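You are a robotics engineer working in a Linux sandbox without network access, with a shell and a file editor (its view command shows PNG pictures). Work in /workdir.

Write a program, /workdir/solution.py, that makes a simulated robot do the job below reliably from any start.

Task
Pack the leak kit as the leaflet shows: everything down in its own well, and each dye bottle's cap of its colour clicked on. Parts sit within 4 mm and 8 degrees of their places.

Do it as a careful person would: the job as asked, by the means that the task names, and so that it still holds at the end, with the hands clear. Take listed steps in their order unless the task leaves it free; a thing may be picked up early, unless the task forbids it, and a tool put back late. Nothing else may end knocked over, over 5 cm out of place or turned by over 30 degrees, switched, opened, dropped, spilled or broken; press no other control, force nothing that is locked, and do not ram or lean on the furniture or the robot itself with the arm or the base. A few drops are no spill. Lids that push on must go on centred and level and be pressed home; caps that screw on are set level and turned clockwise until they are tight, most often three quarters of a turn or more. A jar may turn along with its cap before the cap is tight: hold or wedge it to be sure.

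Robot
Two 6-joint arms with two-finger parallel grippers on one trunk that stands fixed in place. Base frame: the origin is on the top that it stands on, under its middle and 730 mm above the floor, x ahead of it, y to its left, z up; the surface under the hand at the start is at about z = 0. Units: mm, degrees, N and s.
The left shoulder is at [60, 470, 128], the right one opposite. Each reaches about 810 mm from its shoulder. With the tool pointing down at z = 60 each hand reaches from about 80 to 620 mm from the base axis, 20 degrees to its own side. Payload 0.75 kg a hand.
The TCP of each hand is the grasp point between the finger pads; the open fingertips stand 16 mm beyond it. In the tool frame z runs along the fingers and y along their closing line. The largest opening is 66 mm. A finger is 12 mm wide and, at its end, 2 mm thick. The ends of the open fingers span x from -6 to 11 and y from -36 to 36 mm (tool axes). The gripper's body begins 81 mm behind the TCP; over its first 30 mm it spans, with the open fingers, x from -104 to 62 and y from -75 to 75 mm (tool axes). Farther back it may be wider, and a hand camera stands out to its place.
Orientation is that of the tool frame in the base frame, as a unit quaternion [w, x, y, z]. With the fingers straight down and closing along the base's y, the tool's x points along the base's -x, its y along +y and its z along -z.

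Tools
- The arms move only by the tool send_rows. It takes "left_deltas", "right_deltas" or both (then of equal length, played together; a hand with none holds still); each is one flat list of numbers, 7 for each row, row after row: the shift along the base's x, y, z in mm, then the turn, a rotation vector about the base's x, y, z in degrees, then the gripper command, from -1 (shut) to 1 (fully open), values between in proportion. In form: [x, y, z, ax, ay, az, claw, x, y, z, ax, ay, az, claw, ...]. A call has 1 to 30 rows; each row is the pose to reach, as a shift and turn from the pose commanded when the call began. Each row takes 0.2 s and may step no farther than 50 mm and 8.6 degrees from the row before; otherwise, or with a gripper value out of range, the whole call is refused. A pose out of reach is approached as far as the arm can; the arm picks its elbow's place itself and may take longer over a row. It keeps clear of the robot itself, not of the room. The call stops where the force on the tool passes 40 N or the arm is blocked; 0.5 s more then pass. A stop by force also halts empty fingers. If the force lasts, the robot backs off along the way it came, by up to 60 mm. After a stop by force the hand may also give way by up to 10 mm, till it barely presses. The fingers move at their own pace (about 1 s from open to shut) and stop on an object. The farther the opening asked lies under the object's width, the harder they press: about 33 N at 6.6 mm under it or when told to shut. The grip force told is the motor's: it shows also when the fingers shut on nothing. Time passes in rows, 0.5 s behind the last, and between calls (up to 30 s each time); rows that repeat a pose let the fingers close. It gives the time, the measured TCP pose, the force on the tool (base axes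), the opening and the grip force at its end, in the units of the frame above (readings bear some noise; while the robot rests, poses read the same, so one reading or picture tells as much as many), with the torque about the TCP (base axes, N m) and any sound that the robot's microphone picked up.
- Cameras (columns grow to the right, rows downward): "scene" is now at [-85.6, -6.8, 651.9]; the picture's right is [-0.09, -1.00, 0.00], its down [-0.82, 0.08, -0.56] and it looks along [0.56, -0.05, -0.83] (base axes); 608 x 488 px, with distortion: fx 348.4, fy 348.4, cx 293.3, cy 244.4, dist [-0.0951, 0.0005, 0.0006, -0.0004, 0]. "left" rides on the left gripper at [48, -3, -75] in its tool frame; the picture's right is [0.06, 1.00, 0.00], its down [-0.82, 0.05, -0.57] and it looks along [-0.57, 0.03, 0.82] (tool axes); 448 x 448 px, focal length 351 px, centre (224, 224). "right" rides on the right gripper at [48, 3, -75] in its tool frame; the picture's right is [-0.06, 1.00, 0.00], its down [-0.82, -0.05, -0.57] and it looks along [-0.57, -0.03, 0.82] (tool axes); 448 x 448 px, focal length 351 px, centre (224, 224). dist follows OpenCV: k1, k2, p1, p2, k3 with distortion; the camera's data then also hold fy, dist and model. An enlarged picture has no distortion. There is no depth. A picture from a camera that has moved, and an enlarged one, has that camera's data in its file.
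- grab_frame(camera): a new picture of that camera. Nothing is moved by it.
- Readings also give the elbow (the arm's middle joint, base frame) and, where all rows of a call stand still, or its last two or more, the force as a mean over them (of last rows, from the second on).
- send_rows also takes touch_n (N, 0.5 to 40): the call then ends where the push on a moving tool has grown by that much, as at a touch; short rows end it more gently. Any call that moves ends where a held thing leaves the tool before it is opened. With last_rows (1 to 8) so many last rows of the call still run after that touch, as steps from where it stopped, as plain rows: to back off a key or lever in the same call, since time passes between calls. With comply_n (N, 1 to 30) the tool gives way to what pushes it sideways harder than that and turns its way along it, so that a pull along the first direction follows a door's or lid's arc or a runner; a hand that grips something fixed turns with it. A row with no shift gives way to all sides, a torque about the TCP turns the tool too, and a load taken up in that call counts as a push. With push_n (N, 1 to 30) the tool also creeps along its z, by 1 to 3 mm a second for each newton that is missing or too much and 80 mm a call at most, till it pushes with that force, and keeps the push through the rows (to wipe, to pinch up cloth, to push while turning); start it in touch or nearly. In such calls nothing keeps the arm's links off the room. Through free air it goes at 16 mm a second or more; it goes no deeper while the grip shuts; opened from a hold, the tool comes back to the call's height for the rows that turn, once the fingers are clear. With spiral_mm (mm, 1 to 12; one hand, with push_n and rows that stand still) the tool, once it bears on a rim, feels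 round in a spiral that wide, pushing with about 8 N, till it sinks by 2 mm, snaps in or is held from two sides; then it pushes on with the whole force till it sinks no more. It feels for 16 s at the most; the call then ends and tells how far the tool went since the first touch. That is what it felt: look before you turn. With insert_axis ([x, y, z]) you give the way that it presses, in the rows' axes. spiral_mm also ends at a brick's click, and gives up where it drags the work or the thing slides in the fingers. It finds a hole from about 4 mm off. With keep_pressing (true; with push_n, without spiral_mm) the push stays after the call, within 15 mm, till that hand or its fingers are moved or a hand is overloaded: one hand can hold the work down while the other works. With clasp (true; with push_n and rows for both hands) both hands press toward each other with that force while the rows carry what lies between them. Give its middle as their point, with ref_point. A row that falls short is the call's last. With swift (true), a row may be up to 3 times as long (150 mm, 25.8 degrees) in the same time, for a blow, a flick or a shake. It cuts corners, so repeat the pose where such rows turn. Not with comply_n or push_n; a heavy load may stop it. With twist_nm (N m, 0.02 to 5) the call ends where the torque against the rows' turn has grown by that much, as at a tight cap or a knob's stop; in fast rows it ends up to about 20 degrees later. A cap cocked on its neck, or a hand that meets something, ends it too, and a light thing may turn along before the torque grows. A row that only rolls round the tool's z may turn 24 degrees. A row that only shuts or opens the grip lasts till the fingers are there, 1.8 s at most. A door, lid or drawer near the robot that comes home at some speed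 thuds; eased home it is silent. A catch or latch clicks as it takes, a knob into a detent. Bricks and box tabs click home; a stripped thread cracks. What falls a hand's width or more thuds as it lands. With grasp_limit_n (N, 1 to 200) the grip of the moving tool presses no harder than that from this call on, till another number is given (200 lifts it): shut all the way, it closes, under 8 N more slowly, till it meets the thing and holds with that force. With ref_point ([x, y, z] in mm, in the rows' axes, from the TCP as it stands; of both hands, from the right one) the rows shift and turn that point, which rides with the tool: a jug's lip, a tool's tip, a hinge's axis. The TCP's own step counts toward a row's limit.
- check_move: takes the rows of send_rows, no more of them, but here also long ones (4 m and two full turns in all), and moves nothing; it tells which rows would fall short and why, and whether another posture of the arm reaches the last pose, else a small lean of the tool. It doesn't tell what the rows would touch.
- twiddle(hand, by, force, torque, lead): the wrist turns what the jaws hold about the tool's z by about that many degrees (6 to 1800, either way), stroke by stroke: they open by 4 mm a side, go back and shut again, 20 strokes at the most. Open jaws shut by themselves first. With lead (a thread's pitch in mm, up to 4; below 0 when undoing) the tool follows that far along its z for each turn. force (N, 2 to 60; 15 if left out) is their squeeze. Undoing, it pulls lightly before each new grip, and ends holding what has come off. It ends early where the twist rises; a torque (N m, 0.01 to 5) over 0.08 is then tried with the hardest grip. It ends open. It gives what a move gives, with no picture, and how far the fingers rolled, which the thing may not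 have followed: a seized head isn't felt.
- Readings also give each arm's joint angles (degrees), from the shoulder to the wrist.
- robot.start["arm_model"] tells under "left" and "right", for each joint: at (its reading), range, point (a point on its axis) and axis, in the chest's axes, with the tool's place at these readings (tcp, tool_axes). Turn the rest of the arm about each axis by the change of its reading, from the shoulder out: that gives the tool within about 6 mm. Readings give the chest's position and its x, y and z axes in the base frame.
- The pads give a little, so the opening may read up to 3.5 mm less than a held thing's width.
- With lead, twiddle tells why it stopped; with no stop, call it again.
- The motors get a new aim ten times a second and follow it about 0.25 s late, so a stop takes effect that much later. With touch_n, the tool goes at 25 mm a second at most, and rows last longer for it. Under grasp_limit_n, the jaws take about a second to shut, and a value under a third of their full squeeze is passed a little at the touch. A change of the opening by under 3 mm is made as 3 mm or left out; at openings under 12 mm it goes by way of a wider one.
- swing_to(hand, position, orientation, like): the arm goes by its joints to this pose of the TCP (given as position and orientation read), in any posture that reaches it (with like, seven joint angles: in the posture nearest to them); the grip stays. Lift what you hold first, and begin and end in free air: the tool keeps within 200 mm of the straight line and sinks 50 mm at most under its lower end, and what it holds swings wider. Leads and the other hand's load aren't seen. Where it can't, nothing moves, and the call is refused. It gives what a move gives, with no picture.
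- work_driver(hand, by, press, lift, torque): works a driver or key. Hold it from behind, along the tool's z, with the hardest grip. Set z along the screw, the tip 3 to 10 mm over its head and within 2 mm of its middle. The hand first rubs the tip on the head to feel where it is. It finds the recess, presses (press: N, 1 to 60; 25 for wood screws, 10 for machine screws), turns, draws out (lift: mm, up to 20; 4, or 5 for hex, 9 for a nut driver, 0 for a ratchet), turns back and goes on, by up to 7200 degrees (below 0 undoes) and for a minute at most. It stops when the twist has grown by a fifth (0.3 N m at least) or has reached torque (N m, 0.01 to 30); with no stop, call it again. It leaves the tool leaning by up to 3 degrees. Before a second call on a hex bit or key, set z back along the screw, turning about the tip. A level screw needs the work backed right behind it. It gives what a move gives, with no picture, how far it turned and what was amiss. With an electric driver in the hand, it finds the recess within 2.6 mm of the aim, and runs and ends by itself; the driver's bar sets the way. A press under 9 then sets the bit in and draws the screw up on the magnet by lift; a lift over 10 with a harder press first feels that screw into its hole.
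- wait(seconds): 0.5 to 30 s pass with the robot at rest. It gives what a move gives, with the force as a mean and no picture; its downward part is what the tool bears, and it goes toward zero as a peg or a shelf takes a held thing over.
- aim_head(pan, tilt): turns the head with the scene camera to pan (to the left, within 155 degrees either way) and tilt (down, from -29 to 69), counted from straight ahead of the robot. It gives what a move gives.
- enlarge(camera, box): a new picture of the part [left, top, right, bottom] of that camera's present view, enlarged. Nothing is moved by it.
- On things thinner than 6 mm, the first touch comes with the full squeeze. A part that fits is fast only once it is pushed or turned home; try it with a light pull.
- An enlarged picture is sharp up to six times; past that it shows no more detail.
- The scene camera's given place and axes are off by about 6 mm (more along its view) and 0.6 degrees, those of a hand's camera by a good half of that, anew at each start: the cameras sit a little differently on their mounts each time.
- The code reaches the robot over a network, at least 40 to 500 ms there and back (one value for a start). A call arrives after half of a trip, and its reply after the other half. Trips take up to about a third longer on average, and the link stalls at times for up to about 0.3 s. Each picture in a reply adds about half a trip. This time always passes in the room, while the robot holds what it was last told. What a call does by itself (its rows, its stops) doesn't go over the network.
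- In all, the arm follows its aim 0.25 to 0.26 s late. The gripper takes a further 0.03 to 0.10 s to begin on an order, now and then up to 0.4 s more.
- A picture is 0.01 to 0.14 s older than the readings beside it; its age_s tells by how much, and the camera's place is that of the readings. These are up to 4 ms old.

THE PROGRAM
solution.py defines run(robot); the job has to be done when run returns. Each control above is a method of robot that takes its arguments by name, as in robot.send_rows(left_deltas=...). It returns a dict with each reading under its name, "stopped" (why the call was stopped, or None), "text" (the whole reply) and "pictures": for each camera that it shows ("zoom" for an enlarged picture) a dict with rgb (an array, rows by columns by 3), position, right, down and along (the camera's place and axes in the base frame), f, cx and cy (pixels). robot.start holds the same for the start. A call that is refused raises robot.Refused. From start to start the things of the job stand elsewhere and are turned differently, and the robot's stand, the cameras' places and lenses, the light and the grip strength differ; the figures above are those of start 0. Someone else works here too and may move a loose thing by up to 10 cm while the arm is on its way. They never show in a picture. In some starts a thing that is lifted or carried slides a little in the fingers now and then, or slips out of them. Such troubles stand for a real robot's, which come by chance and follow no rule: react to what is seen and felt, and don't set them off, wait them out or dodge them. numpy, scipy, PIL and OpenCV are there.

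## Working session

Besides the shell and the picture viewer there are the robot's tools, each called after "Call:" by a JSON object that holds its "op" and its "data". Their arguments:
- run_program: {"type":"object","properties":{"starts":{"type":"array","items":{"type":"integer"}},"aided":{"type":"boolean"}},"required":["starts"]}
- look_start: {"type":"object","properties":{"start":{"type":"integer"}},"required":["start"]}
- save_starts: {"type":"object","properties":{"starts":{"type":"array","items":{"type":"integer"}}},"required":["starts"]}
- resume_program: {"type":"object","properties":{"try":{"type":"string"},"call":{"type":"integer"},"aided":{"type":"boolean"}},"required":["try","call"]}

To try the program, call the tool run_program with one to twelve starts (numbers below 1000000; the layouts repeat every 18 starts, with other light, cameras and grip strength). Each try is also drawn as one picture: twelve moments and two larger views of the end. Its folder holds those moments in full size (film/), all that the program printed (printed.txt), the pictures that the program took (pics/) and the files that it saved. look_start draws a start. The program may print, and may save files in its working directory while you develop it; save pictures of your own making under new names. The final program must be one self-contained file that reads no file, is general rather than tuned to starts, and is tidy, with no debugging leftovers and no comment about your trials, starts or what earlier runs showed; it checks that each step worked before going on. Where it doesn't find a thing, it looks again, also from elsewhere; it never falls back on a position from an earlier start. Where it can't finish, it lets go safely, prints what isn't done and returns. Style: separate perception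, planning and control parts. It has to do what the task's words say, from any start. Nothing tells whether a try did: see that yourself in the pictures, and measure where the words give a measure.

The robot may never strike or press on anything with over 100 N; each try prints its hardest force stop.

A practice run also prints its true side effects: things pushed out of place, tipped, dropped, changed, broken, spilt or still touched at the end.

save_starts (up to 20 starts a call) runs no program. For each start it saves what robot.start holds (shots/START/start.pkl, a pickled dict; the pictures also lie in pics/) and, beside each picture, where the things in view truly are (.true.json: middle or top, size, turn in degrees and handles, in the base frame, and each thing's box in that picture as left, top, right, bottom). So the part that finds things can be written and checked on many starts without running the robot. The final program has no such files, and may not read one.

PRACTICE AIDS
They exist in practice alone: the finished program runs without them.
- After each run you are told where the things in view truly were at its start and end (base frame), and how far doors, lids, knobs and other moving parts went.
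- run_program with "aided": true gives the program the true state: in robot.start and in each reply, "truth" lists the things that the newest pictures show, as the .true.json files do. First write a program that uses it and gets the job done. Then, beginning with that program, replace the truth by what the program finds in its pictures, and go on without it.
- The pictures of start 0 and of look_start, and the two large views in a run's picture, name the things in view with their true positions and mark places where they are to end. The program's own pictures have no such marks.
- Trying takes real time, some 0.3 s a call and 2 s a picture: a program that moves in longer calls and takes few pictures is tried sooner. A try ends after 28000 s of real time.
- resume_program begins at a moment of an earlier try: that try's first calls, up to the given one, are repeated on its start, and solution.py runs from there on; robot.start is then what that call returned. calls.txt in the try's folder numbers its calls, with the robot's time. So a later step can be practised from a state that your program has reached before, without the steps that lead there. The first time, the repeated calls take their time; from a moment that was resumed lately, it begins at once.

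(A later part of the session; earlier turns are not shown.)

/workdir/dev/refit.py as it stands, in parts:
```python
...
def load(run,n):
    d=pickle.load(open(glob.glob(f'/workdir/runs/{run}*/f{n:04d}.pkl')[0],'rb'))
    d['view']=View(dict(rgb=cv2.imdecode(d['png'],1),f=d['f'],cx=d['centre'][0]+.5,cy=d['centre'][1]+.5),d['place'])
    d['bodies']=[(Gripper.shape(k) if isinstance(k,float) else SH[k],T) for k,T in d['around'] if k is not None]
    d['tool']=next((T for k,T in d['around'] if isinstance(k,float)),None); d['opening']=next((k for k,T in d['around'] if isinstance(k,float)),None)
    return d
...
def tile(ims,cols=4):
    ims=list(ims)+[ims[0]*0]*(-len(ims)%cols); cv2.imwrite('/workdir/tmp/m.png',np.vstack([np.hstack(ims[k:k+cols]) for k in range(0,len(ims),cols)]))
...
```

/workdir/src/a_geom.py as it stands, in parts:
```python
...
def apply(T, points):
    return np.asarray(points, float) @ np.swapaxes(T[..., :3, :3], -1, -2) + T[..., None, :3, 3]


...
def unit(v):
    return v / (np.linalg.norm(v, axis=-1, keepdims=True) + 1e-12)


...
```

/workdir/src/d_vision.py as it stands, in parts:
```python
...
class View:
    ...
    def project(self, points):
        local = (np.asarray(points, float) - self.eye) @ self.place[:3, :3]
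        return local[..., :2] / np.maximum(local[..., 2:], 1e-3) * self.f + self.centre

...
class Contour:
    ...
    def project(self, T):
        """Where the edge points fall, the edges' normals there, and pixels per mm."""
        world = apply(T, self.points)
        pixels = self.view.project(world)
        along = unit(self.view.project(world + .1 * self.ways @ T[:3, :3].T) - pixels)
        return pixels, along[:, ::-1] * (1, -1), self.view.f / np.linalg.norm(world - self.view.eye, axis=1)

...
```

```bash
cd /workdir && cat src/h_hand.py
```

```text
# ======================================================================================
# Control: taking and setting down parts by sight
# ======================================================================================

class Hand:
    """An arm at work; hold is the held part's pose in the tool frame, span its width there, origin where it lay."""

    HOVER = 9.
    OFFSETS = np.array([[0, 0, 0], [0, 0, 0], [.6, .6, 0], [-.6, -.6, 0], [.6, -.6, 0], [-.6, .6, 0]])
    LINK = Shape([Cone(58, -40, 58, 330, 'finger', spacing=60)])
    BODY = Shape([block((-30, 30), (-85, 85), (-125, -50), 'finger', spacing=60), block((-120, 70), (-32, 32), (-150, -65), 'finger', spacing=60),
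                  Cone(48, -235, 48, -110, 'finger', spacing=60), block((-28, 30), (-62, 62), (-50, 22), 'finger', spacing=60)])

    def __init__(self, robot, name, world):
        self.arm, self.world = Arm(robot, name), world
        self.kin, self.space = self.arm.kin, Space(world, self.arm.kin)
        self.part, self.hold, self.span, self.origin, self.parked = None, None, None, None, False

    def outline(self):
        """The bodies that stand for the arm in the scene camera's pictures."""
        T, elbow, wrist = (a[0] for a in self.kin.limbs(self.arm.joints()[None]))
        return [(self.LINK, pose(a, swing(Z, b - a))) for a, b in ((self.kin.shoulder, elbow), (elbow, wrist))] + [(self.BODY, T)]

    def around(self, *left_out):
        return self.world.bodies(*left_out) + [(Gripper.shape(self.arm.width() + 2 * bool(self.part)), self.arm.tool())]

    def travel(self, goal, roomy=35.):
        """Goes to a posture by a free route, the slower the less room there is."""
        arm, self.parked, self.kin.fix = self.arm, False, np.eye(4)
        held, left_out = ((self.part, self.hold), [self.part.shape]) if self.part else (None, [])
        route = self.space.route(arm.joints(), goal, max(arm.width(), arm.opening), left_out, held, roomy)
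        if route is None:
            raise Setback('no free route')
        arm.follow(route[0], np.clip(25 + 6 * route[1], 40, 150 if self.part else 210))
        if np.linalg.norm(difference(arm.tool(), self.kin.tool(goal))[:3]) > 14:
            arm.adrift = True
            raise Setback('the arm did not arrive')

    def park(self):
        if not self.parked:
            self.travel(self.kin.parking())
            self.parked = True

    def swing_out(self):
        """Leaves the starting posture outward, clear of the work, before anything is known about it."""
        self.arm.anchor()
        halfway, goal = self.arm.joints(), self.kin.parking()
        halfway[0] = (halfway[0] + goal[0]) / 2
        self.arm.follow([halfway, goal], 210)
        self.parked = True

    def see_case(self, view, point, doubt):
        """Fits the case in a view from the hand, given the covariance of how wrong it may be seen at a point."""
        world = self.world
        reach = np.clip(2 * np.sqrt(np.trace(doubt[:3, :3])) + 4 * np.sqrt(np.trace(doubt[3:, 3:])), 4, 45)
        pivot, around = apply(inverse(world.case), [point])[0], self.around(world.case_shape)
        fit = Fit([view], world.case_shape, world.case, around, doubt, reach, pivot)
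        if reach > 12:
            around = [(shape, fit.pose @ inverse(world.case) @ T) for shape, T in around[:-1]] + around[-1:]
            fit = Fit([view], world.case_shape, fit.pose, around, 2 * doubt, 8, pivot)
        return fit

    def register(self, point):
        """Takes a view, and sets the arm's pose right by the case as it shows round a point."""
        view, doubt = self.arm.look(), 2 * self.kin.doubt(self.arm.joints(), point)
        for more in (0, np.diag([7, 7, 1, .3, .3, 1.5]) ** 2):
            fit = self.see_case(view, point, doubt + more)
            if fit.quality > .55 and fit.count > 60:
                fix = self.world.case @ inverse(fit.pose)
                view.place, self.kin.fix = fix @ view.place, fix @ self.kin.fix
                break
        return view

    def viewpoints(self):
        """Postures of many kinds from which the camera sees the case, well clear of everything."""
        random, case = np.random.default_rng(0), self.world.case
        places = apply(case, random.uniform((-110, -170, 65), (90, 170, 130), (1500, 3)))
        lean, sideways, roll = random.uniform((-5, -25, -150), (45, 25, 150), (1500, 3)).T
        bearing = heading((places - self.kin.shoulder).T)
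        q, strain = self.space.strain(pose(places, about(2, bearing) @ about(0, sideways) @ about(1, -lean) @ about(2, roll) @ DOWN))
        eye = self.kin.tool(q) @ self.kin.lens()
        spots = eye[:, :3, 3] + eye[:, :3, 2] * (FOAM_TOP - eye[:, 2:3, 3]) / eye[:, 2:3, 2]
        ok = (strain < .3) & (eye[:, 2, 2] < -.6) & (np.abs(apply(inverse(case), spots)[:, :2]) < (65, 125)).all(1)
        return q[ok], spots[ok]

    def calibrate(self, looks=7):
        """Looks at the case from postures that lie far apart, till the arm's errors are known."""
        postures, spots = self.viewpoints()
        weights, tried = np.array([4, 3, 3, 1.5, 1.5, .6]), [self.arm.joints()]
        for _ in range(2 * looks):
            known = len(self.kin.sightings)
            if known >= looks:
                break
            margin = 16 if known > 1 else 42
            novelty = np.linalg.norm((postures[:, None] - tried) * weights, axis=-1)
            liking = (novelty.min(1) - .3 * novelty[:, -1]) if known else -novelty[:, 0] + 5 * np.minimum(novelty.min(1), 30)
            liking[self.space.gaps(postures, Gripper.FULL_OPENING, enough=margin) < margin] = -np.inf
            k = liking.argmax()
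            tried.append(postures[k])
            try:
                self.travel(postures[k], margin + 19)
            except Setback:
                self.recover()
                continue
            view, q = self.arm.look(), self.arm.joints()
            fit = self.see_case(view, spots[k], 2 * self.kin.doubt(q, spots[k]))
            if fit.quality > .65:
                self.kin.learn(q, self.world.case @ inverse(fit.pose) @ view.place, spots[k], np.linalg.inv(fit.information))
        return len(self.kin.sightings) >= 3

    def scout(self):
        """Yields views from high above this arm's side of the table."""
        bearings, outs = grid(-self.kin.side * np.array([-10, 25, 55]), [470, 290]).reshape(-1, 2).T
        places = self.kin.shoulder * (1, 1, 0) + about(2, bearings)[..., 0] * outs[:, None] + 170 * Z
        q, strain = self.space.strain(pose(places, about(2, bearings) @ about(1, 15) @ DOWN))
        for posture in q[np.isfinite(strain) & (self.space.gaps(q, Gripper.FULL_OPENING) > 20)]:
            self.travel(posture)
            yield self.arm.look()

    def see(self, part, view, reach):
        """Fits a loose part in a view from the hand, and tells whether it is there; if not, its place is forgotten."""
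        around = self.around(part.shape)
        fit = best_fit(view, part, part.pose, around, [4, 4, 1.5, 1.5, 1.5, 8], reach)
        if fit.quality < .7:
            askew = best_fit(view, part, part.pose, around, 1.3 * ASKEW, 2 * reach)
            fit = askew if askew.merit > fit.merit + .06 * fit.expected + 3 else fit
        part.pose = fit.pose
        if fit.quality < .45:
            self.world.lose(part)
        return part.pose is not None

    def see_held(self, view, spread, reach):
        """Fits the held part, also as it would look if it had given way as far as the fingers have closed."""
        part, tool = self.part, self.arm.tool()
        axes, pivot = np.kron(np.eye(2), tool[:3, :3]), apply(inverse(self.hold), [Gripper.TIP - 4 * Z])[0]
        share = (self.arm.width() + .4 + .04 * part.squeeze) / self.span
        shapes = [part.shape] + [part.squashed(self.hold, share)] * int(.55 < share < .95)
        return max((Fit([view], shape, tool @ self.hold, self.around(part.shape), axes @ np.diag(np.square(spread)) @ axes.T,
                        reach, pivot) for shape in shapes), key=lambda fit: fit.merit)

    def check_hold(self, view):
        """Makes sure that the part is still in the fingers, and finds how it sits there now."""
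        if self.arm.width() < 3:
            raise Setback('the fingers are empty')
        fit = self.see_held(view, [2, .6, 2, 1.5, 5, 1.5], 4)
        if fit.quality < .65:
            wide = self.see_held(view, [7, 1, 7, 8, 18, 10], 14)
            fit = wide if wide.merit > fit.merit + .06 * fit.expected + 3 else fit
        if fit.quality > .3:
            self.hold = inverse(self.arm.tool()) @ fit.pose
        self.part.pose = self.arm.tool() @ self.hold

    def grasp(self, part, tool, grasp):
        """Goes to a part and closes the fingers on it. Gives up where the part turns out to lie otherwise than planned
        for, or to be packed already."""
        arm, world, grip, planned = self.arm, self.world, inverse(part.pose) @ tool, tool
        path = self.kin.solve(np.array([tool @ pose(-Planner.BACK * Z), tool @ pose(-22 * Z), shifted(tool, self.HOVER * Z), tool]))[0]
        arm.opening = self.space.widest(path, grasp.openings, [part.shape])
        arm.anchor()
        self.travel(path[0])
        for reach in (7, 3):
            before = part.pose
            if not self.see(part, self.register(part.centre()) if world.level(part.centre()[:2]) > MAT_TOP else arm.look(), reach):
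                raise Setback('it is not where it was')
            part.pose, part.packed = part.nearest(part.pose, before), world.seated(part)
            tool = part.pose @ grip
            change = difference(tool, planned)
            if part.packed or np.linalg.norm(change[:3]) > 7 or np.linalg.norm(change[3:]) > 12:
                return False
            arm.glide(tool @ pose(-22 * Z) if reach > 3 else self.kin.tool(self.kin.heaved(self.kin.solve(tool)[0], self.HOVER)))
        arm.line_up(tool, Gripper.TIP, np.array([.8, .8, .8, 1.5, 1.5, 1.5]), 4)
        if arm.lower(tool, Gripper.TIP) > 2.5:
            raise Setback('the fingers are blocked')
        arm.grip(0, part.squeeze)
        if abs(arm.width() - grasp.widths) > 9:
            arm.grip(grasp.openings)
            raise Setback('the fingers did not close on it')
        self.part, self.span, self.origin, self.hold = part, float(grasp.widths), part.pose, inverse(arm.tool()) @ part.pose
        self.hold[1, 3] = inverse(grip)[1, 3]
        return True

    def lift(self):
        self.part.clicked = False
        self.arm.heave(16)
        self.check_hold(self.arm.look())

    def held_grasp(self):
        return Grasps(inverse(self.hold)[None], np.array([self.span]), np.zeros(1))

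    def let_go(self):
        """Opens the fingers as far as there is room, and draws them back."""
        arm, q = self.arm, self.arm.joints()
        arm.relax()
        arm.grip(self.space.widest(np.array([q, self.kin.heaved(q, 10)]), self.held_grasp().releases[0], [self.part.shape]))
        self.part = None
        arm.heave(10)
        arm.glide(arm.tool() @ pose(-25 * Z))

    def tolerance(self, play):
        """How far each shift and turn of the held part may be off, where it has so much play."""
        return np.array([play / 3, play / 3, .5, 1.2, 1.2, min(1.5, np.degrees(play / 3 / self.part.shape.reach))])

    def set_down(self, move):
        """Brings the held part over its target, lines it up by sight, lowers it and lets go. Gives up where the part
        has shifted in the fingers too far for this move."""
        arm, part, planned = self.arm, self.part, self.hold
        end = move.tool @ planned
        lift = (end - move.target)[2, 3]
        depth, play = max(part.depth * move.final - lift, 0), part.play if move.final else 3.5
        self.travel(self.kin.heaved(self.kin.solve(shifted(move.tool, depth * Z))[0], self.HOVER))
        for offset in self.OFFSETS:
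            for _ in range(3):
                view = self.register(end[:3, 3])
                self.check_hold(view)
                if part.bottle and move.final:
                    end = self.see_bottle(view)
                tool, foot = shifted(part.nearest(end, part.pose), play * offset) @ inverse(self.hold), self.hold[:3, 3]
                change = difference(tool, move.tool)
                if np.linalg.norm(change[:3]) > 6 or np.linalg.norm(change[3:]) > 8:
                    return False
                entry = shifted(tool, max(depth - 1.5, 0) * Z)
                if not arm.line_up(entry, foot, self.tolerance(play)):
                    break
            if self.insert(tool, depth):
                part.pose = shifted(part.nearest(end, part.pose), -lift * Z)
                self.let_go()
                return True
            arm.heave(max(self.HOVER - arm.height(entry, foot), 3))
        raise Setback('it does not go in')

    def insert(self, tool, depth):
        """Lowers the held part till its foot is in, and then on; tells whether it got down or at least well in."""
        arm, goal, first = self.arm, (tool @ self.hold)[2, 3], max(depth - 5, 0)
        if arm.lower(shifted(tool, first * Z), self.hold[:3, 3], 2 if first else 1.2) > 2.5:
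            return False
        if first:
            self.drive_home(tool)
        self.check_hold(arm.look())
        return self.part.clicked or self.part.pose[2, 3] - goal < max(depth - 8, 2.5)

    def drive_home(self, tool):
        """Takes the held part straight down, pressing ever harder where it sticks, but the less the more the tool leans."""
        arm, part, foot, clicks = self.arm, self.part, self.hold[:3, 3], self.arm.clicks
        height = max(arm.height(tool, foot), 1)
        for level in np.linspace(height, 0, int(height / 8) + 2)[1:]:
            if arm.sink(shifted(tool, level * Z), foot, self.tolerance(part.play) + .5) > 3:
                break
        for force in (6, 10, 14, 18, 22, 26, 30) if part.tight else (3, 4):
            home = arm.clicks > clicks if part.bottle else arm.height(tool, foot) < 1
            if home or force * np.linalg.norm(tool[:2, 2]) > 10 or np.linalg.norm(arm.value('contact_force')) > 34:
                break
            arm.press(force, foot)
        part.clicked |= part.bottle is not None and arm.clicks > clicks
        arm.relax()

    def press_on(self):
        """Presses home a part that has been gripped where it sticks, and lets go."""
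        part, seat = self.part, self.world.seat(self.part)
        self.check_hold(self.register(part.centre()))
        self.drive_home(part.nearest(seat, part.pose) @ inverse(self.hold))
        part.pose = part.nearest(seat, part.pose)
        self.let_go()

    def judge(self, part):
        """Looks how a part lies that has just been let go."""
        part.packed = self.see(part, self.register(part.centre()), 4) and self.world.seated(part)

    def see_bottle(self, view):
        """Fits the bottle that the held cap is for, and gives the cap's seat on it."""
        bottle = self.part.bottle
        fit = Fit([view], bottle.shape, bottle.pose, self.around(bottle.shape), [.8, .8, .3, .3, .3, .1], 3)
        if fit.quality > .5:
            bottle.pose = fit.pose
        return self.world.seat(self.part)

    def put_back(self):
        """Sets the held part down where it was taken from."""
        return self.set_down(Move(0, target=self.origin, tool=self.origin @ inverse(self.hold)))

    def abandon(self):
        """Lowers the held part till it meets something, and lets go."""
        arm = self.arm
        for _ in range(12):
            if arm.lower(shifted(arm.tool(), -20 * Z), Gripper.TIP, 4) > 4:
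                break
        self.part.pose = arm.tool() @ self.hold
        self.let_go()

    def recover(self):
        """After a setback: forgets the place of a part that has left the fingers, lets go of one that sticks in its
        seat, and frees the hand."""
        arm, part = self.arm, self.part
        if part:
            part.pose = arm.tool() @ self.hold
            if arm.width() < 3:
                self.world.lose(part)
                self.part = None
            elif self.world.lodged(part):
                self.let_go()
        if arm.adrift:
            arm.heave(12)
            arm.anchor()
```

```bash
cd /workdir && cat dev/hooks.py dev/x1.py dev/lg.sh dev/show.py dev/refit.py dev/ed.py dev/env.py; ls runs | tail -20
```

```text
# ---------------- dev hooks ----------------
import sys,signal,pickle,time,os,traceback,functools
np.set_printoptions(precision=1,suppress=True,linewidth=250)
_L=None; _S=dict(t=0,n=0,calls=0,truth=None); _MOVES=[]
def _log(*a):
    print('%4.0f #%d'%(_S['t'],_S['calls']),*[('%.2f'%x if isinstance(x,float) else x) for x in a],file=_L,flush=True)
def _bark(*a): raise SystemExit('watchdog')
def _draw(fit,tag):
    _S['n']+=1; im=fit.views[0].rgb[...,::-1].copy()
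    if fit.expected and len(fit.contours):
        c=fit.contours[0]
        for p,g in zip(c.project(fit.pose)[0],fit.good): cv2.circle(im,tuple(np.round(p*8).astype(int).tolist()),8,(0,255,0) if g else (255,0,255),-1,cv2.LINE_AA,3)
    cv2.putText(im,'%d %s %.2f'%(_S['n'],tag,fit.quality),(3,14),0,.5,(255,255,255),1,cv2.LINE_AA)
    v=fit.views[0]; W=_S['world']; names={id(p.shape):p.name for p in W.parts}; names[id(W.case_shape)]='case'; names[id(W.leaflet_shape)]='leaflet'; names.update({id(f):k for k,f in enumerate(W.fixtures)})
    pickle.dump(dict(tag=tag,png=cv2.imencode('.png',v.rgb)[1],f=v.f,centre=v.centre,place=v.place,shape=names.get(id(fit.shape)) or fit.shape._name,squash=getattr(fit.shape,'_squash',None),pose=fit.pose,pivot=fit.pivot,args=fit._args,truth=_S['truth'],case=W.case,
        around=[(names.get(id(s),getattr(s,'_opening',None)),T) for s,T in fit.around]),open('f%04d.pkl'%_S['n'],'wb'))
    cv2.imwrite('d%04d.jpg'%_S['n'],im,[1,80]); return 'd%d q%.2f/%d'%(_S['n'],fit.quality,fit.expected)
class _Robot:
    def __init__(s,r): s.r=r; s.start=r.start; s.Refused=r.Refused
    def __getattr__(s,k):
        def f(**a):
            out=getattr(s.r,k)(**a); _S['calls']+=1; _S['t']=out.get('time_s',_S['t'])
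            if out.get('stopped'): _log('STOPPED',out['stopped'])
            for line in out['text'].split('\n'):
                if any(w in line.lower() for w in('sound','click','thud','heard')) and k!='enlarge': _log('SOUND',line[:200])
            if k=='grab_frame': _S['pic']=out['pictures'][a['camera']]
            if out.get('truth'): _S['truth']=out['truth']
            return out
        return f
def _wrap(cls,name,after=None,before=None):
    old=getattr(cls,name)
    @functools.wraps(old)
    def new(s,*a,**k):
        t=time.process_time(); pre=before(s,*a,**k) if before else None
        r=old(s,*a,**k); _S['dt']=time.process_time()-t
        if after: after(s,r,pre,*a,**k)
        return r
    setattr(cls,name,new)
def _true(part):
    ts=[t for t in _S['truth'] or [] if t['name'].split()[-1]==part.name.split()[-1]]
    if not ts or part.pose is None: return ''
    t=min(ts,key=lambda t:np.linalg.norm(t['centre']-part.centre())); return 'TRUE %s tilt %s yaw %s'%(np.array(t['centre'])-apply(part.pose,[part.shape.middle])[0],t['tilt'],t['yaw'])
_wrap(World,'__init__',lambda s,*a:_S.update(world=s))
_wrap(Fit,'__init__',lambda s,r,_,views,shape,guess,around,spread,reach=4.,*a,**k:setattr(s,'_args',(guess,spread,reach)))
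_gs=Gripper.shape.__func__
def _gshape(c,o): r=_gs(c,o); r._opening=float(o); return r
Gripper.shape=classmethod(_gshape)
_sq=Part.squashed
def _squashed(s,hold,share): r=_sq(s,hold,share); r._name=s.name; r._squash=(hold,share); return r
Part.squashed=_squashed
_old_best=best_fit
def best_fit(view,part,guess,around,spread,reach):
    f=_old_best(view,part,guess,around,spread,reach); _log('   fit',part.name,_draw(f,part.name),difference(f.pose@pose(part.middle),part.nearest(guess,f.pose)@pose(part.middle))); return f
_wrap(Hand,'see_case',lambda s,f,_,v,p,d:_log('   case',_draw(f,'case'),difference(f.pose@pose(f.pivot),s.world.case@pose(f.pivot))))
_wrap(Hand,'see_held',lambda s,f,_,v,sp,r:_log('   held',_draw(f,'held'),difference(inverse(s.arm.tool())@f.pose@pose(f.pivot),s.hold@pose(f.pivot)),'w',s.arm.width(),'sq' if hasattr(f.shape,'_squash') else ''))
def _drift(s,*a):
    d=np.array(_S['pic']['position'])-(s.read_pose()@s.kin.mount)[:3,3]
    if np.abs(d).max()>2.5: _log('DRIFT',d)
_wrap(Arm,'look',_drift)
def _miss(s,g,p): return difference(g@pose(p),s.kin.tool(s.kin.heaved(s.joints(),-s.height(g,p),p))@pose(p))
_wrap(Arm,'line_up',lambda s,r,n,g,p,*a:_log('   line',n[1][[0,1,3,4,5]],'->',_miss(s,g,p)[[0,1,3,4,5]],'h%.0f'%s.height(g,p),_S['calls']-n[0]),lambda s,g,p,*a:(_S['calls'],_miss(s,g,p)))
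_wrap(Arm,'lower',lambda s,r,n,g,p,*a:_log('   lower',difference(s.tool()@pose(p),g@pose(p)),_S['calls']-n),lambda s,*a:_S['calls'])
_wrap(Arm,'sink',lambda s,r,n,g,p,*a:_log('   sink',difference(s.tool()@pose(p),g@pose(p))))
_wrap(Arm,'press',lambda s,r,T,f,p:_log('   press',f,difference(s.tool()@pose(p),T@pose(p)),'F',np.array(s.value('contact_force'))),lambda s,*a:s.tool())
def _blocked(s,r,_,*a):
    if not r:
        _log('BLOCKED',s.part.name,_true(s.part)); _S['blk']=_S.get('blk',0)+1
        if _S['blk']>globals().get('_BLK',14): raise SystemExit('too many blocks')
_wrap(Hand,'insert',_blocked)
_wrap(Hand,'calibrate',lambda s,r,_,*a:_log('calibrated',s.arm.name,len(s.kin.sightings),s.kin.errors))
_wrap(Hand,'grasp',lambda s,r,_,p,*a:_log('  taken',r,_true(p)),lambda s,p,T,g:_log('TAKE',p.name,s.arm.name,p.centre(),'tilt %.0f'%angle_between(T[:3,2],-Z),'w',float(g.widths),'q',s.kin.solve(T)[0]))
_wrap(Hand,'set_down',None,lambda s,m:_log('SET',s.part.name,'final' if m.final else m.target[:3,3],'cost',float(m.cost),'tilt %.0f'%angle_between(m.tool[:3,2],-Z),'lift %.1f'%(m.tool@s.hold-m.target)[2,3],'q',s.kin.solve(m.tool)[0]))
_wrap(Arm,'play',lambda s,r,pre,aims,**k:_MOVES.append(dict(h=s.name,call=_S['calls'],q0=pre[0],a0=pre[1],q=s.joints(),a=s.aim,n=len(aims),way=s.way)),lambda s,*a,**k:(s.joints(),s.aim))
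_wrap(Arm,'grip',lambda s,r,_,o,*a:_log('   grip',float(o),'->',s.width(),s.value('grip_force')))
_wrap(Space,'route',lambda s,r,_,*a,**k:_log('   route',None if r is None else float(r[1].min()),_S['dt']) if r is None or r[1].min()<5 or _S['dt']>1.5 else 0)
_wrap(Planner,'first_move',lambda s,r,_,p:_log('   plan',p.name,r is not None,_S['dt']) if _S['dt']>1.5 or r is None else 0)
_wrap(Finder,'review',lambda s,r,_,*a:_log('GONE',[p.name for p in r]) if r else 0)
_wrap(Finder,'inventory',lambda s,r,_,*a:_log('FOUND',[(p.name,p.centre().round().tolist()) for p in r] if len(r)<8 else len(r),'missing',[p.name for p in s.world.missing()],_S['dt']))
_wrap(Hand,'judge',lambda s,r,_,p:_log("PACKED" if p.packed else 'LEFT',p.name,None if p.pose is None else s.world.offset(p),_true(p)))
_wrap(Hand,'press_on',None,lambda s:_log('PRESS ON',s.part.name))
_wrap(Finder,'audit',lambda s,r,pre,*a:_log('AUDIT',[p.name for p in pre if not p.packed]),lambda s,*a:[p for p in s.world.parts if p.packed])
_wrap(Finder,'follow_case',lambda s,r,c,*a:_log('CASE MOVED',difference(s.world.case,c)) if c is not s.world.case else 0,lambda s,*a:s.world.case)
def _init(s,*a):
    _log('SETBACK',*a); Exception.__init__(s,*a); _S['set']=_S.get('set',0)+1
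    if _S['set']>globals().get('_MOST',8): raise SystemExit('too many setbacks')
Setback.__init__=_init
_run=run
def run(robot):
    global _L
    _L=open('log.txt','w'); signal.signal(signal.SIGALRM,_bark); signal.alarm(_WATCH); t=time.time()
    try: (_main if '_main' in globals() else _run)(_Robot(robot))
    except BaseException: traceback.print_exc(file=_L); print(traceback.format_exc()[-300:] if not isinstance(sys.exc_info()[1],SystemExit) else sys.exc_info()[1])
    finally: pickle.dump(_MOVES,open('moves.pkl','wb')); _log('END real %.0f cpu %.0f'%(time.time()-t,time.process_time())); signal.alarm(0)
def _main(robot):
    P=Packer(robot); P.attempt(P.prepare)
    for k in (10,13,11,14,12,15): P.pack(P.world.parts[k])
    P.attempt(P.check)
#!/bin/bash
# lg.sh RUN [from] [to] : headline log ; lg.sh RUN from to all : all lines
f=/workdir/runs/$1/log.txt
if [ -n "$4" ]; then awk -v a=${2:-0} -v b=${3:-99999} '$2~/^#/ && $1>=a && $1<=b' $f | cut -c1-${W:-130}
else awk -v a=${2:-0} -v b=${3:-99999} '$2~/^#/ && $1>=a && $1<=b' $f | grep -vE '^\s*[0-9]+ #[0-9]+ +(fit|case|held|line|lower|sink|grip|press|taken|calibrated|route [0-9]) ' | sed 's/ q \[.*//; s/  */ /g; s/^ //; s/\[ /[/g' | cut -c1-${W:-130}; fi
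import sys; sys.path.insert(0,'/workdir/dev'); from mont import mont; import glob
d=glob.glob('/workdir/runs/%s*'%sys.argv[1])[0]; N=sys.argv[2:]
mont([d+'/d%04d.jpg'%int(n) for n in N],'/workdir/tmp/m.png',min(4,len(N)),400 if len(N)>2 else 448)
from env import *
W=World(); SH={p.name:p.shape for p in W.parts}; SH['case']=W.case_shape; SH['leaflet']=W.leaflet_shape; SH.update(enumerate(W.fixtures)); PART={p.name:p for p in W.parts}
def load(run,n):
    d=pickle.load(open(glob.glob(f'/workdir/runs/{run}*/f{n:04d}.pkl')[0],'rb'))
    d['view']=View(dict(rgb=cv2.imdecode(d['png'],1),f=d['f'],cx=d['centre'][0]+.5,cy=d['centre'][1]+.5),d['place'])
    d['bodies']=[(Gripper.shape(k) if isinstance(k,float) else SH[k],T) for k,T in d['around'] if k is not None]
    d['tool']=next((T for k,T in d['around'] if isinstance(k,float)),None); d['opening']=next((k for k,T in d['around'] if isinstance(k,float)),None)
    return d
def every(run): return sorted(int(f[-8:-4]) for f in glob.glob(f'/workdir/runs/{run}*/f*.pkl'))
def crop(view,im,centre,mm,size=400,scale=1):
    c=view.project(centre)*scale; h=mm*view.f/np.linalg.norm(centre-view.eye)*scale; s=size/2/h
    return cv2.warpAffine(im,np.array([[s,0,size/2-s*c[0]],[0,s,size/2-s*c[1]]]),(size,size),flags=cv2.INTER_CUBIC)
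def tile(ims,cols=4):
    ims=list(ims)+[ims[0]*0]*(-len(ims)%cols); cv2.imwrite('/workdir/tmp/m.png',np.vstack([np.hstack(ims[k:k+cols]) for k in range(0,len(ims),cols)]))
def truth_of(d):
    p=PART[d['shape']]; c=apply(d['pose'],[p.shape.middle])[0]
    return min([t for t in d['truth'] if t['name'].split()[-1]==p.name.split()[-1]],key=lambda t:np.linalg.norm(t['centre']-c))
def index(*runs):
    out=[]
    for r in runs:
        for n in every(r):
            d=pickle.load(open(glob.glob(f'/workdir/runs/{r}*/f{n:04d}.pkl')[0],'rb'))
            out.append((r,n,d['shape'],d['tag'],any(isinstance(k,float) for k,T in d['around']),d['args'][2]))
    return out
def sub(f,a,b):
    f='/workdir/'+f; s=open(f).read(); assert s.count(a)==1,(f,a,s.count(a)); open(f,'w').write(s.replace(a,b))
def cut(f,a,b,new):
    f='/workdir/'+f; s=open(f).read(); assert s.count(a)==1,(f,a,s.count(a)); i=s.index(a); j=s.index(b,i) if b else len(s); open(f,'w').write(s[:i]+new+s[j:])
import sys,glob,pickle,time,json; sys.path.insert(0,'/workdir/dev')
exec(compile(''.join(open(f).read() for f in sorted(glob.glob('/workdir/src/*.py'))),'solution','exec'))
from mont import mont
np.set_printoptions(precision=2,suppress=True,linewidth=200)
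def draw(fit,k=0,scale=1):
    c=fit.contours[k]; im=cv2.resize(c.view.rgb[...,::-1].copy(),None,fx=scale,fy=scale,interpolation=cv2.INTER_CUBIC)
    off=sum(len(x.points) for x in fit.contours[:k])
    for p,g in zip(c.project(fit.pose)[0],fit.good[off:]): cv2.circle(im,tuple(np.round(((p+.5)*scale-.5)*8).astype(int)),8,(0,255,0) if g else (255,0,255),-1,cv2.LINE_AA,3)
    return im
NAMES=['widest bung','wide bung','narrow bung','narrowest bung','green bottle','red bottle','blue bottle','bell','gauge','pack','torch','long rod','short rod','green cap','red cap','blue cap']
012_start7
013_start10
013_start7
014_start2
014_start20
015_start10
015_start7
016_start10
016_start7
017_start7
018_start7
019_start7
020_start10
020_start7
021_start0
021_start10
021_start13
021_start2
021_start4
021_start7
```

```bash
cd /workdir && dev/lg.sh 021_start13; echo ------; dev/lg.sh 021_start2; grep -h SOUND runs/021_*/log.txt | cut -c1-150 | head -20
```

```text
12 #11 FOUND 16 missing [] 3.81
121 #65 TAKE blue bottle left [462.1 203.1 47.8] tilt 40 w 28.20
137 #77 SET blue bottle final cost 2.05 tilt 40 lift 0.0
167 #95 PACKED blue bottle [0.5 -0.4 1.1 -0. -0.2 0. ] TRUE [-8.6 -7.5 -1.2] tilt 0 yaw 38.0
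178 #100 TAKE blue cap right [519.3 -258.9 21.7] tilt 31 w 19.40
194 #112 SET blue cap final cost 3.04 tilt 61 lift 0.0
214 #123 SOUND heard: snap
220 #130 LEFT blue cap [0. 1.3 -0.1 0. -0.1 -0. ] TRUE [-8.5 -7. -2.4] tilt 0 yaw -86.0
220 #133 GONE ['bell']
226 #137 FOUND [('bell', [553.0, -438.0, 38.0])] missing [] 1.05
226 #138 TAKE blue cap right [496.5 -86. 90.4] tilt 20 w 19.40
234 #141 SETBACK it is not where it was
240 #148 FOUND [('blue cap', [497.0, -85.0, 90.0])] missing [] 0.35
240 #149 TAKE blue cap right [496.5 -85.5 90.1] tilt 20 w 19.40
247 #152 SETBACK it is not where it was
254 #159 FOUND [('blue cap', [497.0, -85.0, 90.0])] missing [] 0.39
254 #160 TAKE blue cap right [496.5 -85.5 90.1] tilt 20 w 19.40
263 #165 SETBACK it is not where it was
269 #172 FOUND [('blue cap', [497.0, -85.0, 90.0])] missing [] 0.38
269 #173 TAKE blue cap right [496.5 -85.5 90.1] tilt 20 w 19.40
278 #178 SETBACK it is not where it was
284 #185 FOUND [('blue cap', [497.0, -85.0, 90.0])] missing [] 0.35
284 #186 TAKE blue cap right [496.4 -85.5 90.1] tilt 20 w 19.40
302 #198 SET blue cap final cost 0.75 tilt 19 lift 0.0
325 #213 BLOCKED blue cap TRUE [-9.7 -2.6 -4.5] tilt 8 yaw -71.0
333 #221 BLOCKED blue cap TRUE [-10.9 -2.9 -5. ] tilt 16 yaw -71.0
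334 #223 SET blue cap final cost 0.88 tilt 16 lift 0.0
334 #223 route 2.74 0.06
355 #236 BLOCKED blue cap TRUE [-8.5 -8.3 -2.4] tilt 14 yaw -117.0
362 #241 BLOCKED blue cap TRUE [-8.5 -7.2 -2.7] tilt 15 yaw -117.0
388 #261 BLOCKED blue cap TRUE [-9. -5.7 -6.7] tilt 16 yaw -117.0
412 #280 BLOCKED blue cap TRUE [-6.2 -4.8 -10.4] tilt 19 yaw -117.0
422 #288 BLOCKED blue cap TRUE [-7.6 -4.3 -5.5] tilt 20 yaw -117.0
440 #303 BLOCKED blue cap TRUE [-7.9 -6. -16.1] tilt 23 yaw -117.0
441 #304 SETBACK it does not go in
441 #304 SET blue cap [483.1 -436.2 12. ] cost 13.14 tilt 13 lift 4.0
464 #315 LEFT blue cap None 
473 #323 FOUND [('blue cap', [488.0, -439.0, 21.0])] missing [] 1.81
473 #324 TAKE blue cap right [487.2 -438.2 20.9] tilt 23 w 19.40
480 #327 TAKE blue cap right [484.3 -437.2 25.8] tilt 30 w 19.40
487 #332 TAKE blue cap right [480.7 -435.6 26.3] tilt 22 w 19.40
492 #335 SETBACK the pose of the blue cap is in doubt
492 #338 TAKE red bottle right [326.5 -366.3 13.9] tilt 19 w 28.20
515 #351 SET red bottle final cost 10.73 tilt 69 lift 0.0
548 #375 LEFT red bottle [-0.4 3.7 1.7 -0.5 -0.1 0. ] TRUE [-9. -13.5 -1.8] tilt 0 yaw -56.0
548 #378 TAKE red bottle right [496. -133.5 57.8] tilt 10 w 28.20
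565 #386 TAKE red cap left [658.5 321.2 21.6] tilt 11 w 19.40
585 #400 SET red cap [384.6 168.7 21.7] cost 18.06 tilt 11 lift 0.0
606 #411 LEFT red cap [-104.5 318.5 -68.4 -77.5 44.9 -0.4] TRUE [-6.2 -7. -0.1] tilt 90 yaw 149.0
606 #414 TAKE red cap left [391.2 180. 22.1] tilt 30 w 19.40
626 #428 SET red cap final cost 3.52 tilt 60 lift 0.0
673 #463 LEFT red cap [-0.3 0.3 0.2 0. -0.1 0. ] TRUE [-9.6 -7.7 -1.8] tilt 0 yaw 138.0
683 #468 TAKE red cap right [495.6 -138.3 90.8] tilt 10 w 19.40
696 #477 PRESS ON red cap
702 #482 SOUND heard: snap
713 #492 LEFT red cap [1.2 1.1 -0.2 -0.1 -0. 0. ] TRUE [-9.1 -7.5 -2.3] tilt 0 yaw 145.0
713 #495 TAKE red cap right [497.1 -137.5 90.3] tilt 10 w 19.40
726 #503 PRESS ON red cap
742 #518 LEFT red cap [0.4 1.6 0. -0.1 -0. 0. ] TRUE [-9.2 -8. -2.6] tilt 0 yaw 150.0
742 #521 TAKE red cap right [496.2 -137. 90.6] tilt 10 w 19.40
755 #529 PRESS ON red cap
772 #544 LEFT red cap [0.8 1.3 0.2 -0. -0. 0. ] TRUE [-8.6 -7.7 -2.7] tilt 0 yaw 151.0
772 #547 TAKE red cap right [496.6 -137.3 90.7] tilt 10 w 19.40
785 #556 PRESS ON red cap
802 #571 LEFT red cap [0. 1.5 0.3 -0.1 -0.1 0. ] TRUE [-8.9 -7.9 -2.8] tilt 0 yaw 147.0
802 #574 TAKE red cap right [495.9 -137.1 90.8] tilt 10 w 19.40
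814 #582 PRESS ON red cap
831 #597 LEFT red cap [0.5 0.8 -0.2 -0. -0.1 0. ] TRUE [-9.3 -8.2 -2.3] tilt 0 yaw 142.0
838 #601 TAKE green bottle left [534.3 235.8 47.8] tilt 9 w 28.20
853 #611 SET green bottle [407.8 7.2 42. ] cost 9.91 tilt 10 lift 0.0
853 #611 route 3.87 0.03
865 #620 LEFT green bottle [-88.6 193.8 21.2 -0.5 -0.1 -0. ] TRUE [-8.2 -7.7 -1.2] tilt 0 yaw -137.0
872 #624 TAKE green bottle right [408.2 6.7 77.2] tilt 20 w 28.20
889 #635 SET green bottle final cost 0.70 tilt 20 lift 0.0
910 #653 PACKED green bottle [0.7 0.5 0.1 -0.2 -0.1 0. ] TRUE [-9.5 -8.4 -0.2] tilt 0 yaw -91.0
910 #656 TAKE green cap right [600.3 -426.4 21.6] tilt 11 w 19.40
928 #668 SET green cap final cost 12.28 tilt 80 lift 0.0
949 #677 SOUND heard: snap
957 #685 LEFT green cap [-0.3 0.1 -1.3 -3.5 -179.4 0.6] TRUE [-8.9 -9.7 -0.3] tilt 0 yaw -72.0
957 #688 TAKE green cap right [496.9 -186.3 88.3] tilt 60 w 19.40
968 #692 TAKE green cap right [495.8 -185.7 88.8] tilt 1 w 19.40
979 #700 PRESS ON green cap
996 #715 LEFT green cap [-1.1 -1.2 -0.3 -0. -0. 0. ] TRUE [-10.1 -8.4 -1.3] tilt 0 yaw -74.0
996 #718 TAKE green cap right [496.1 -187.6 89.3] tilt 10 w 19.40
1002 #721 TAKE green cap right [497.4 -187.7 89.2] tilt 60 w 19.40
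1009 #724 TAKE green cap right [495.6 -186.3 89.5] tilt 10 w 19.40
1026 #733 PRESS ON green cap
1043 #748 LEFT green cap [0.3 -0.4 -0. 0. 0. -0. ] TRUE [-9.5 -8.2 -1.5] tilt 0 yaw -82.0
1043 #751 TAKE green cap right [497.5 -186.8 89.5] tilt 0 w 19.40
1061 #760 PRESS ON green cap
1078 #775 LEFT green cap [-1.2 -0.7 -0.2 -0. -0.1 0. ] TRUE [-10. -8.9 -1.4] tilt 0 yaw -78.0
1078 #778 TAKE green cap right [496. -187.1 89.4] tilt 10 w 19.40
1094 #788 PRESS ON green cap
1111 #803 LEFT green cap [-1.3 -0.7 -0.4 -128.5 -125.9 0.1] TRUE [-8.9 -7.9 -1.2] tilt 0 yaw -79.0
1111 #806 TAKE green cap right [495.9 -187.1 89.2] tilt 60 w 19.40
1120 #809 TAKE green cap right [497.2 -185.2 89.3] tilt 0 w 19.40
1137 #819 PRESS ON green cap
1154 #834 LEFT green cap [-1.7 0.2 -0. -0. 0. -0. ] TRUE [-9.5 -8.7 -1.5] tilt 0 yaw -76.0
1154 #837 TAKE green cap right [495.5 -186.3 89.5] tilt 10 w 19.40
1168 #846 PRESS ON green cap
1185 #861 LEFT green cap [-0.2 0. -0.3 0. 0. 0. ] TRUE [-10. -8.6 -1.3] tilt 0 yaw -90.0
1193 #867 AUDIT ['blue bottle']
1193 #867 END real 1519 cpu 54
------
12 #11 FOUND 16 missing [] 3.84
106 #66 TAKE blue bottle left [343.2 282.5 47.9] tilt 19 w 28.20
117 #76 SET blue bottle final cost 0.61 tilt 20 lift 0.0
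155 #108 PACKED blue bottle [-0.4 -1.1 0.2 0.2 -0.1 -0. ] TRUE [-12.1 3.2 -0.2] tilt 0 yaw 90.0
161 #112 TAKE blue cap right [520.6 -270.5 21.7] tilt 29 w 19.40
177 #126 SET blue cap final cost 3.15 tilt 62 lift 0.0
204 #145 SOUND heard: snap
209 #152 LEFT blue cap [1.5 2. 0.1 0. 0.1 0. ] TRUE [-12.7 2.8 -1.7] tilt 0 yaw -82.0
209 #155 TAKE blue cap right [451.7 -47.8 89.7] tilt 10 w 19.40
224 #165 PRESS ON blue cap
239 #180 LEFT blue cap [1.8 1.4 0.2 -0.1 -0.1 -0. ] TRUE [-13. 2.5 -1.8] tilt 0 yaw -83.0
239 #183 TAKE blue cap right [452. -48.5 89.8] tilt 10 w 19.40
251 #193 PRESS ON blue cap
266 #208 LEFT blue cap [1.5 1.1 -0.2 -0.1 0. 0. ] TRUE [-13.7 2.8 -1.5] tilt 0 yaw -78.0
266 #211 TAKE blue cap right [451.7 -48.8 89.5] tilt 10 w 19.40
277 #221 PRESS ON blue cap
292 #236 LEFT blue cap [1.4 1.4 0.2 -0. -0. -0. ] TRUE [-13.6 2.4 -1.8] tilt 0 yaw -73.0
292 #239 TAKE blue cap right [451.6 -48.4 89.8] tilt 10 w 19.40
304 #250 PRESS ON blue cap
319 #265 LEFT blue cap [1.5 1.4 0.1 -0.1 -0. -0. ] TRUE [-12.7 2.5 -1.7] tilt 0 yaw -71.0
319 #268 TAKE blue cap right [451.7 -48.5 89.7] tilt 10 w 19.40
330 #278 PRESS ON blue cap
345 #293 LEFT blue cap [2. 1.2 0.3 -0.1 -0.1 -0. ] TRUE [-13.2 2.7 -2. ] tilt 0 yaw -68.0
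345 #296 TAKE blue cap right [452.2 -48.7 90. ] tilt 10 w 19.40
354 #304 PRESS ON blue cap
369 #319 LEFT blue cap [1.6 0.7 -0.1 -0. -0. -0. ] TRUE [-13.8 2.1 -1.6] tilt 0 yaw -69.0
369 #322 TAKE red bottle right [375.6 -260. 47.7] tilt 1 w 28.20
385 #333 SET red bottle final cost 0.33 tilt 0 lift 0.0
408 #354 PACKED red bottle [1. -0.1 1.3 0.4 -0. 0. ] TRUE [-12.6 3.2 -1.4] tilt 0 yaw -90.0
415 #358 TAKE red cap left [535.2 211.3 21.5] tilt 1 w 19.40
428 #369 SET red cap [412.9 293.9 21.7] cost 17.13 tilt 1 lift -0.0
443 #380 LEFT red cap [-43.4 406. -68.5 -90.3 0.9 -0.1] TRUE [-12.2 4.4 -0.2] tilt 90 yaw 179.0
443 #383 TAKE red cap left [408.2 306.6 22.2] tilt 50 w 19.40
460 #395 SET red cap final cost 2.96 tilt 40 lift 0.0
489 #415 SOUND heard: snap
496 #424 LEFT red cap [0.2 0.5 -0.1 0. 0.1 0. ] TRUE [-12.8 3.3 -2.5] tilt 0 yaw 74.0
503 #428 TAKE red cap right [451.8 -99.3 90.5] tilt 0 w 19.40
516 #438 PRESS ON red cap
530 #453 LEFT red cap [-0.2 -0.1 -0.2 0.1 -0. -0. ] TRUE [-12.4 2.9 -2.4] tilt 0 yaw 76.0
530 #456 TAKE red cap right [451.4 -99.9 90.4] tilt 0 w 19.40
544 #465 PRESS ON red cap
558 #480 LEFT red cap [-0.7 -0.5 -0.3 -0. 0. 0. ] TRUE [-11.9 3.3 -2.3] tilt 0 yaw 80.0
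558 #483 TAKE red cap right [450.9 -100.3 90.3] tilt 10 w 19.40
576 #495 PRESS ON red cap
590 #510 LEFT red cap [-0.3 0.9 -0.2 -0.1 -0. -0. ] TRUE [-12.3 2.9 -2.3] tilt 0 yaw 76.0
590 #513 TAKE red cap right [451.3 -98.9 90.3] tilt 10 w 19.40
602 #521 PRESS ON red cap
616 #536 LEFT red cap [-2.1 0.8 -0.3 -0. -0.1 -0. ] TRUE [-12.5 3. -2.3] tilt 0 yaw 78.0
616 #539 TAKE red cap right [449.5 -99. 90.3] tilt 10 w 19.40
632 #549 PRESS ON red cap
647 #564 LEFT red cap [-0.4 -0.2 -0.1 0. 0. 0. ] TRUE [-13.2 3. -2.5] tilt 0 yaw 83.0
654 #569 TAKE green bottle left [469.6 206.5 47.8] tilt 49 w 28.20
671 #582 SET green bottle final cost 6.12 tilt 50 lift 10.0
671 #582 route 2.40 0.07
692 #601 PACKED green bottle [-0.7 -0.6 0.8 -0.3 0.2 0. ] TRUE [-12.9 3.7 -0.9] tilt 0 yaw 133.0
699 #605 TAKE green cap right [625.5 -306.4 21.6] tilt 20 w 19.40
711 #616 SET green cap final cost 3.47 tilt 69 lift 0.0
722 #622 SOUND heard: snap
729 #630 LEFT green cap [-0.1 -0.4 -0.3 -0. -0. 0. ] TRUE [-12.7 2.4 -1.9] tilt 0 yaw -33.0
729 #633 TAKE green cap right [449.7 -149.4 89.9] tilt 0 w 19.40
741 #641 PRESS ON green cap
755 #656 LEFT green cap [0.9 -1. 0. 0. 0. -0. ] TRUE [-12.7 3. -2.2] tilt 0 yaw -33.0
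755 #659 TAKE green cap right [450.7 -150. 90.2] tilt 10 w 19.40
774 #670 PRESS ON green cap
788 #685 LEFT green cap [-0. -0.5 -0.4 0. 0. -0. ] TRUE [-12.8 2.5 -1.8] tilt 0 yaw -24.0
788 #688 TAKE green cap right [449.8 -149.5 89.8] tilt 0 w 19.40
804 #697 PRESS ON green cap
819 #712 LEFT green cap [1.5 -1.1 -0.2 -0. -0. 0. ] TRUE [-13.3 3.1 -2. ] tilt 0 yaw -24.0
819 #715 TAKE green cap right [451.3 -150.1 90. ] tilt 10 w 19.40
824 #718 TAKE green cap right [452.6 -147.5 91.1] tilt 66 w 19.40
829 #721 TAKE green cap right [451.4 -150.3 90.6] tilt 6 w 19.40
834 #724 SETBACK the pose of the green cap is in doubt
834 #727 TAKE green cap right [451.4 -150.4 90.5] tilt 66 w 19.40
840 #730 TAKE green cap right [451.4 -150.5 90.5] tilt 6 w 19.40
844 #733 TAKE green cap right [451.4 -150.4 90.5] tilt 66 w 19.40
849 #736 SETBACK the pose of the green cap is in doubt
849 #739 TAKE green cap right [451.3 -150.3 90.4] tilt 6 w 19.40
863 #749 PRESS ON green cap
878 #764 LEFT green cap [0.1 -0.2 -0.1 -0. -0.1 0. ] TRUE [-12.9 3.2 -2.1] tilt 0 yaw -28.0
882 #769 CASE MOVED [-0.4 -1.2 0. 0. 0. 0. ]
882 #769 AUDIT []
882 #769 END real 1103 cpu 40
 276 #184 SOUND heard: snap
 707 #570 SOUND heard: snap
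 181 #116 SOUND heard: snap
 465 #361 SOUND heard: snap
 214 #123 SOUND heard: snap
 702 #482 SOUND heard: snap
 949 #677 SOUND heard: snap
 204 #145 SOUND heard: snap
 489 #415 SOUND heard: snap
 722 #622 SOUND heard: snap
 248 #161 SOUND heard: snap
 766 #585 SOUND heard: snap
 462 #300 SOUND heard: snap
```

```bash
cd /workdir && cat > dev/v.py <<'E'
from refit import *
rows=pickle.load(open('/workdir/tmp/caps.pkl','rb'))
print(len(rows))
ims=[];out=[]
for r in rows:
    d=load(r[0],r[1]); v=d['view']; T=d['pose']
    c=apply(T,[[0,0,12]])[0]
    # rectify: rotate so that cap axis points right
    a,b=v.project(apply(T,[[0,0,0],[0,0,24]])); m=v.project(c); s=v.f/np.linalg.norm(c-v.eye); u=unit(b-a); k=100/(36*s)
    M=np.array([[u[0],u[1]],[-u[1],u[0]]])*k; M=np.c_[M,np.array([50,50])-M@m]
    im=cv2.warpAffine(v.rgb[...,::-1].copy(),M,(100,100),flags=cv2.INTER_CUBIC)
    cv2.putText(im,'%d'%len(ims),(1,10),0,.35,(255,255,255),1,cv2.LINE_AA)
    ims.append(im)
tile(ims,14)
E
cd dev && timeout 300 python3 v.py
```

```text
131
```

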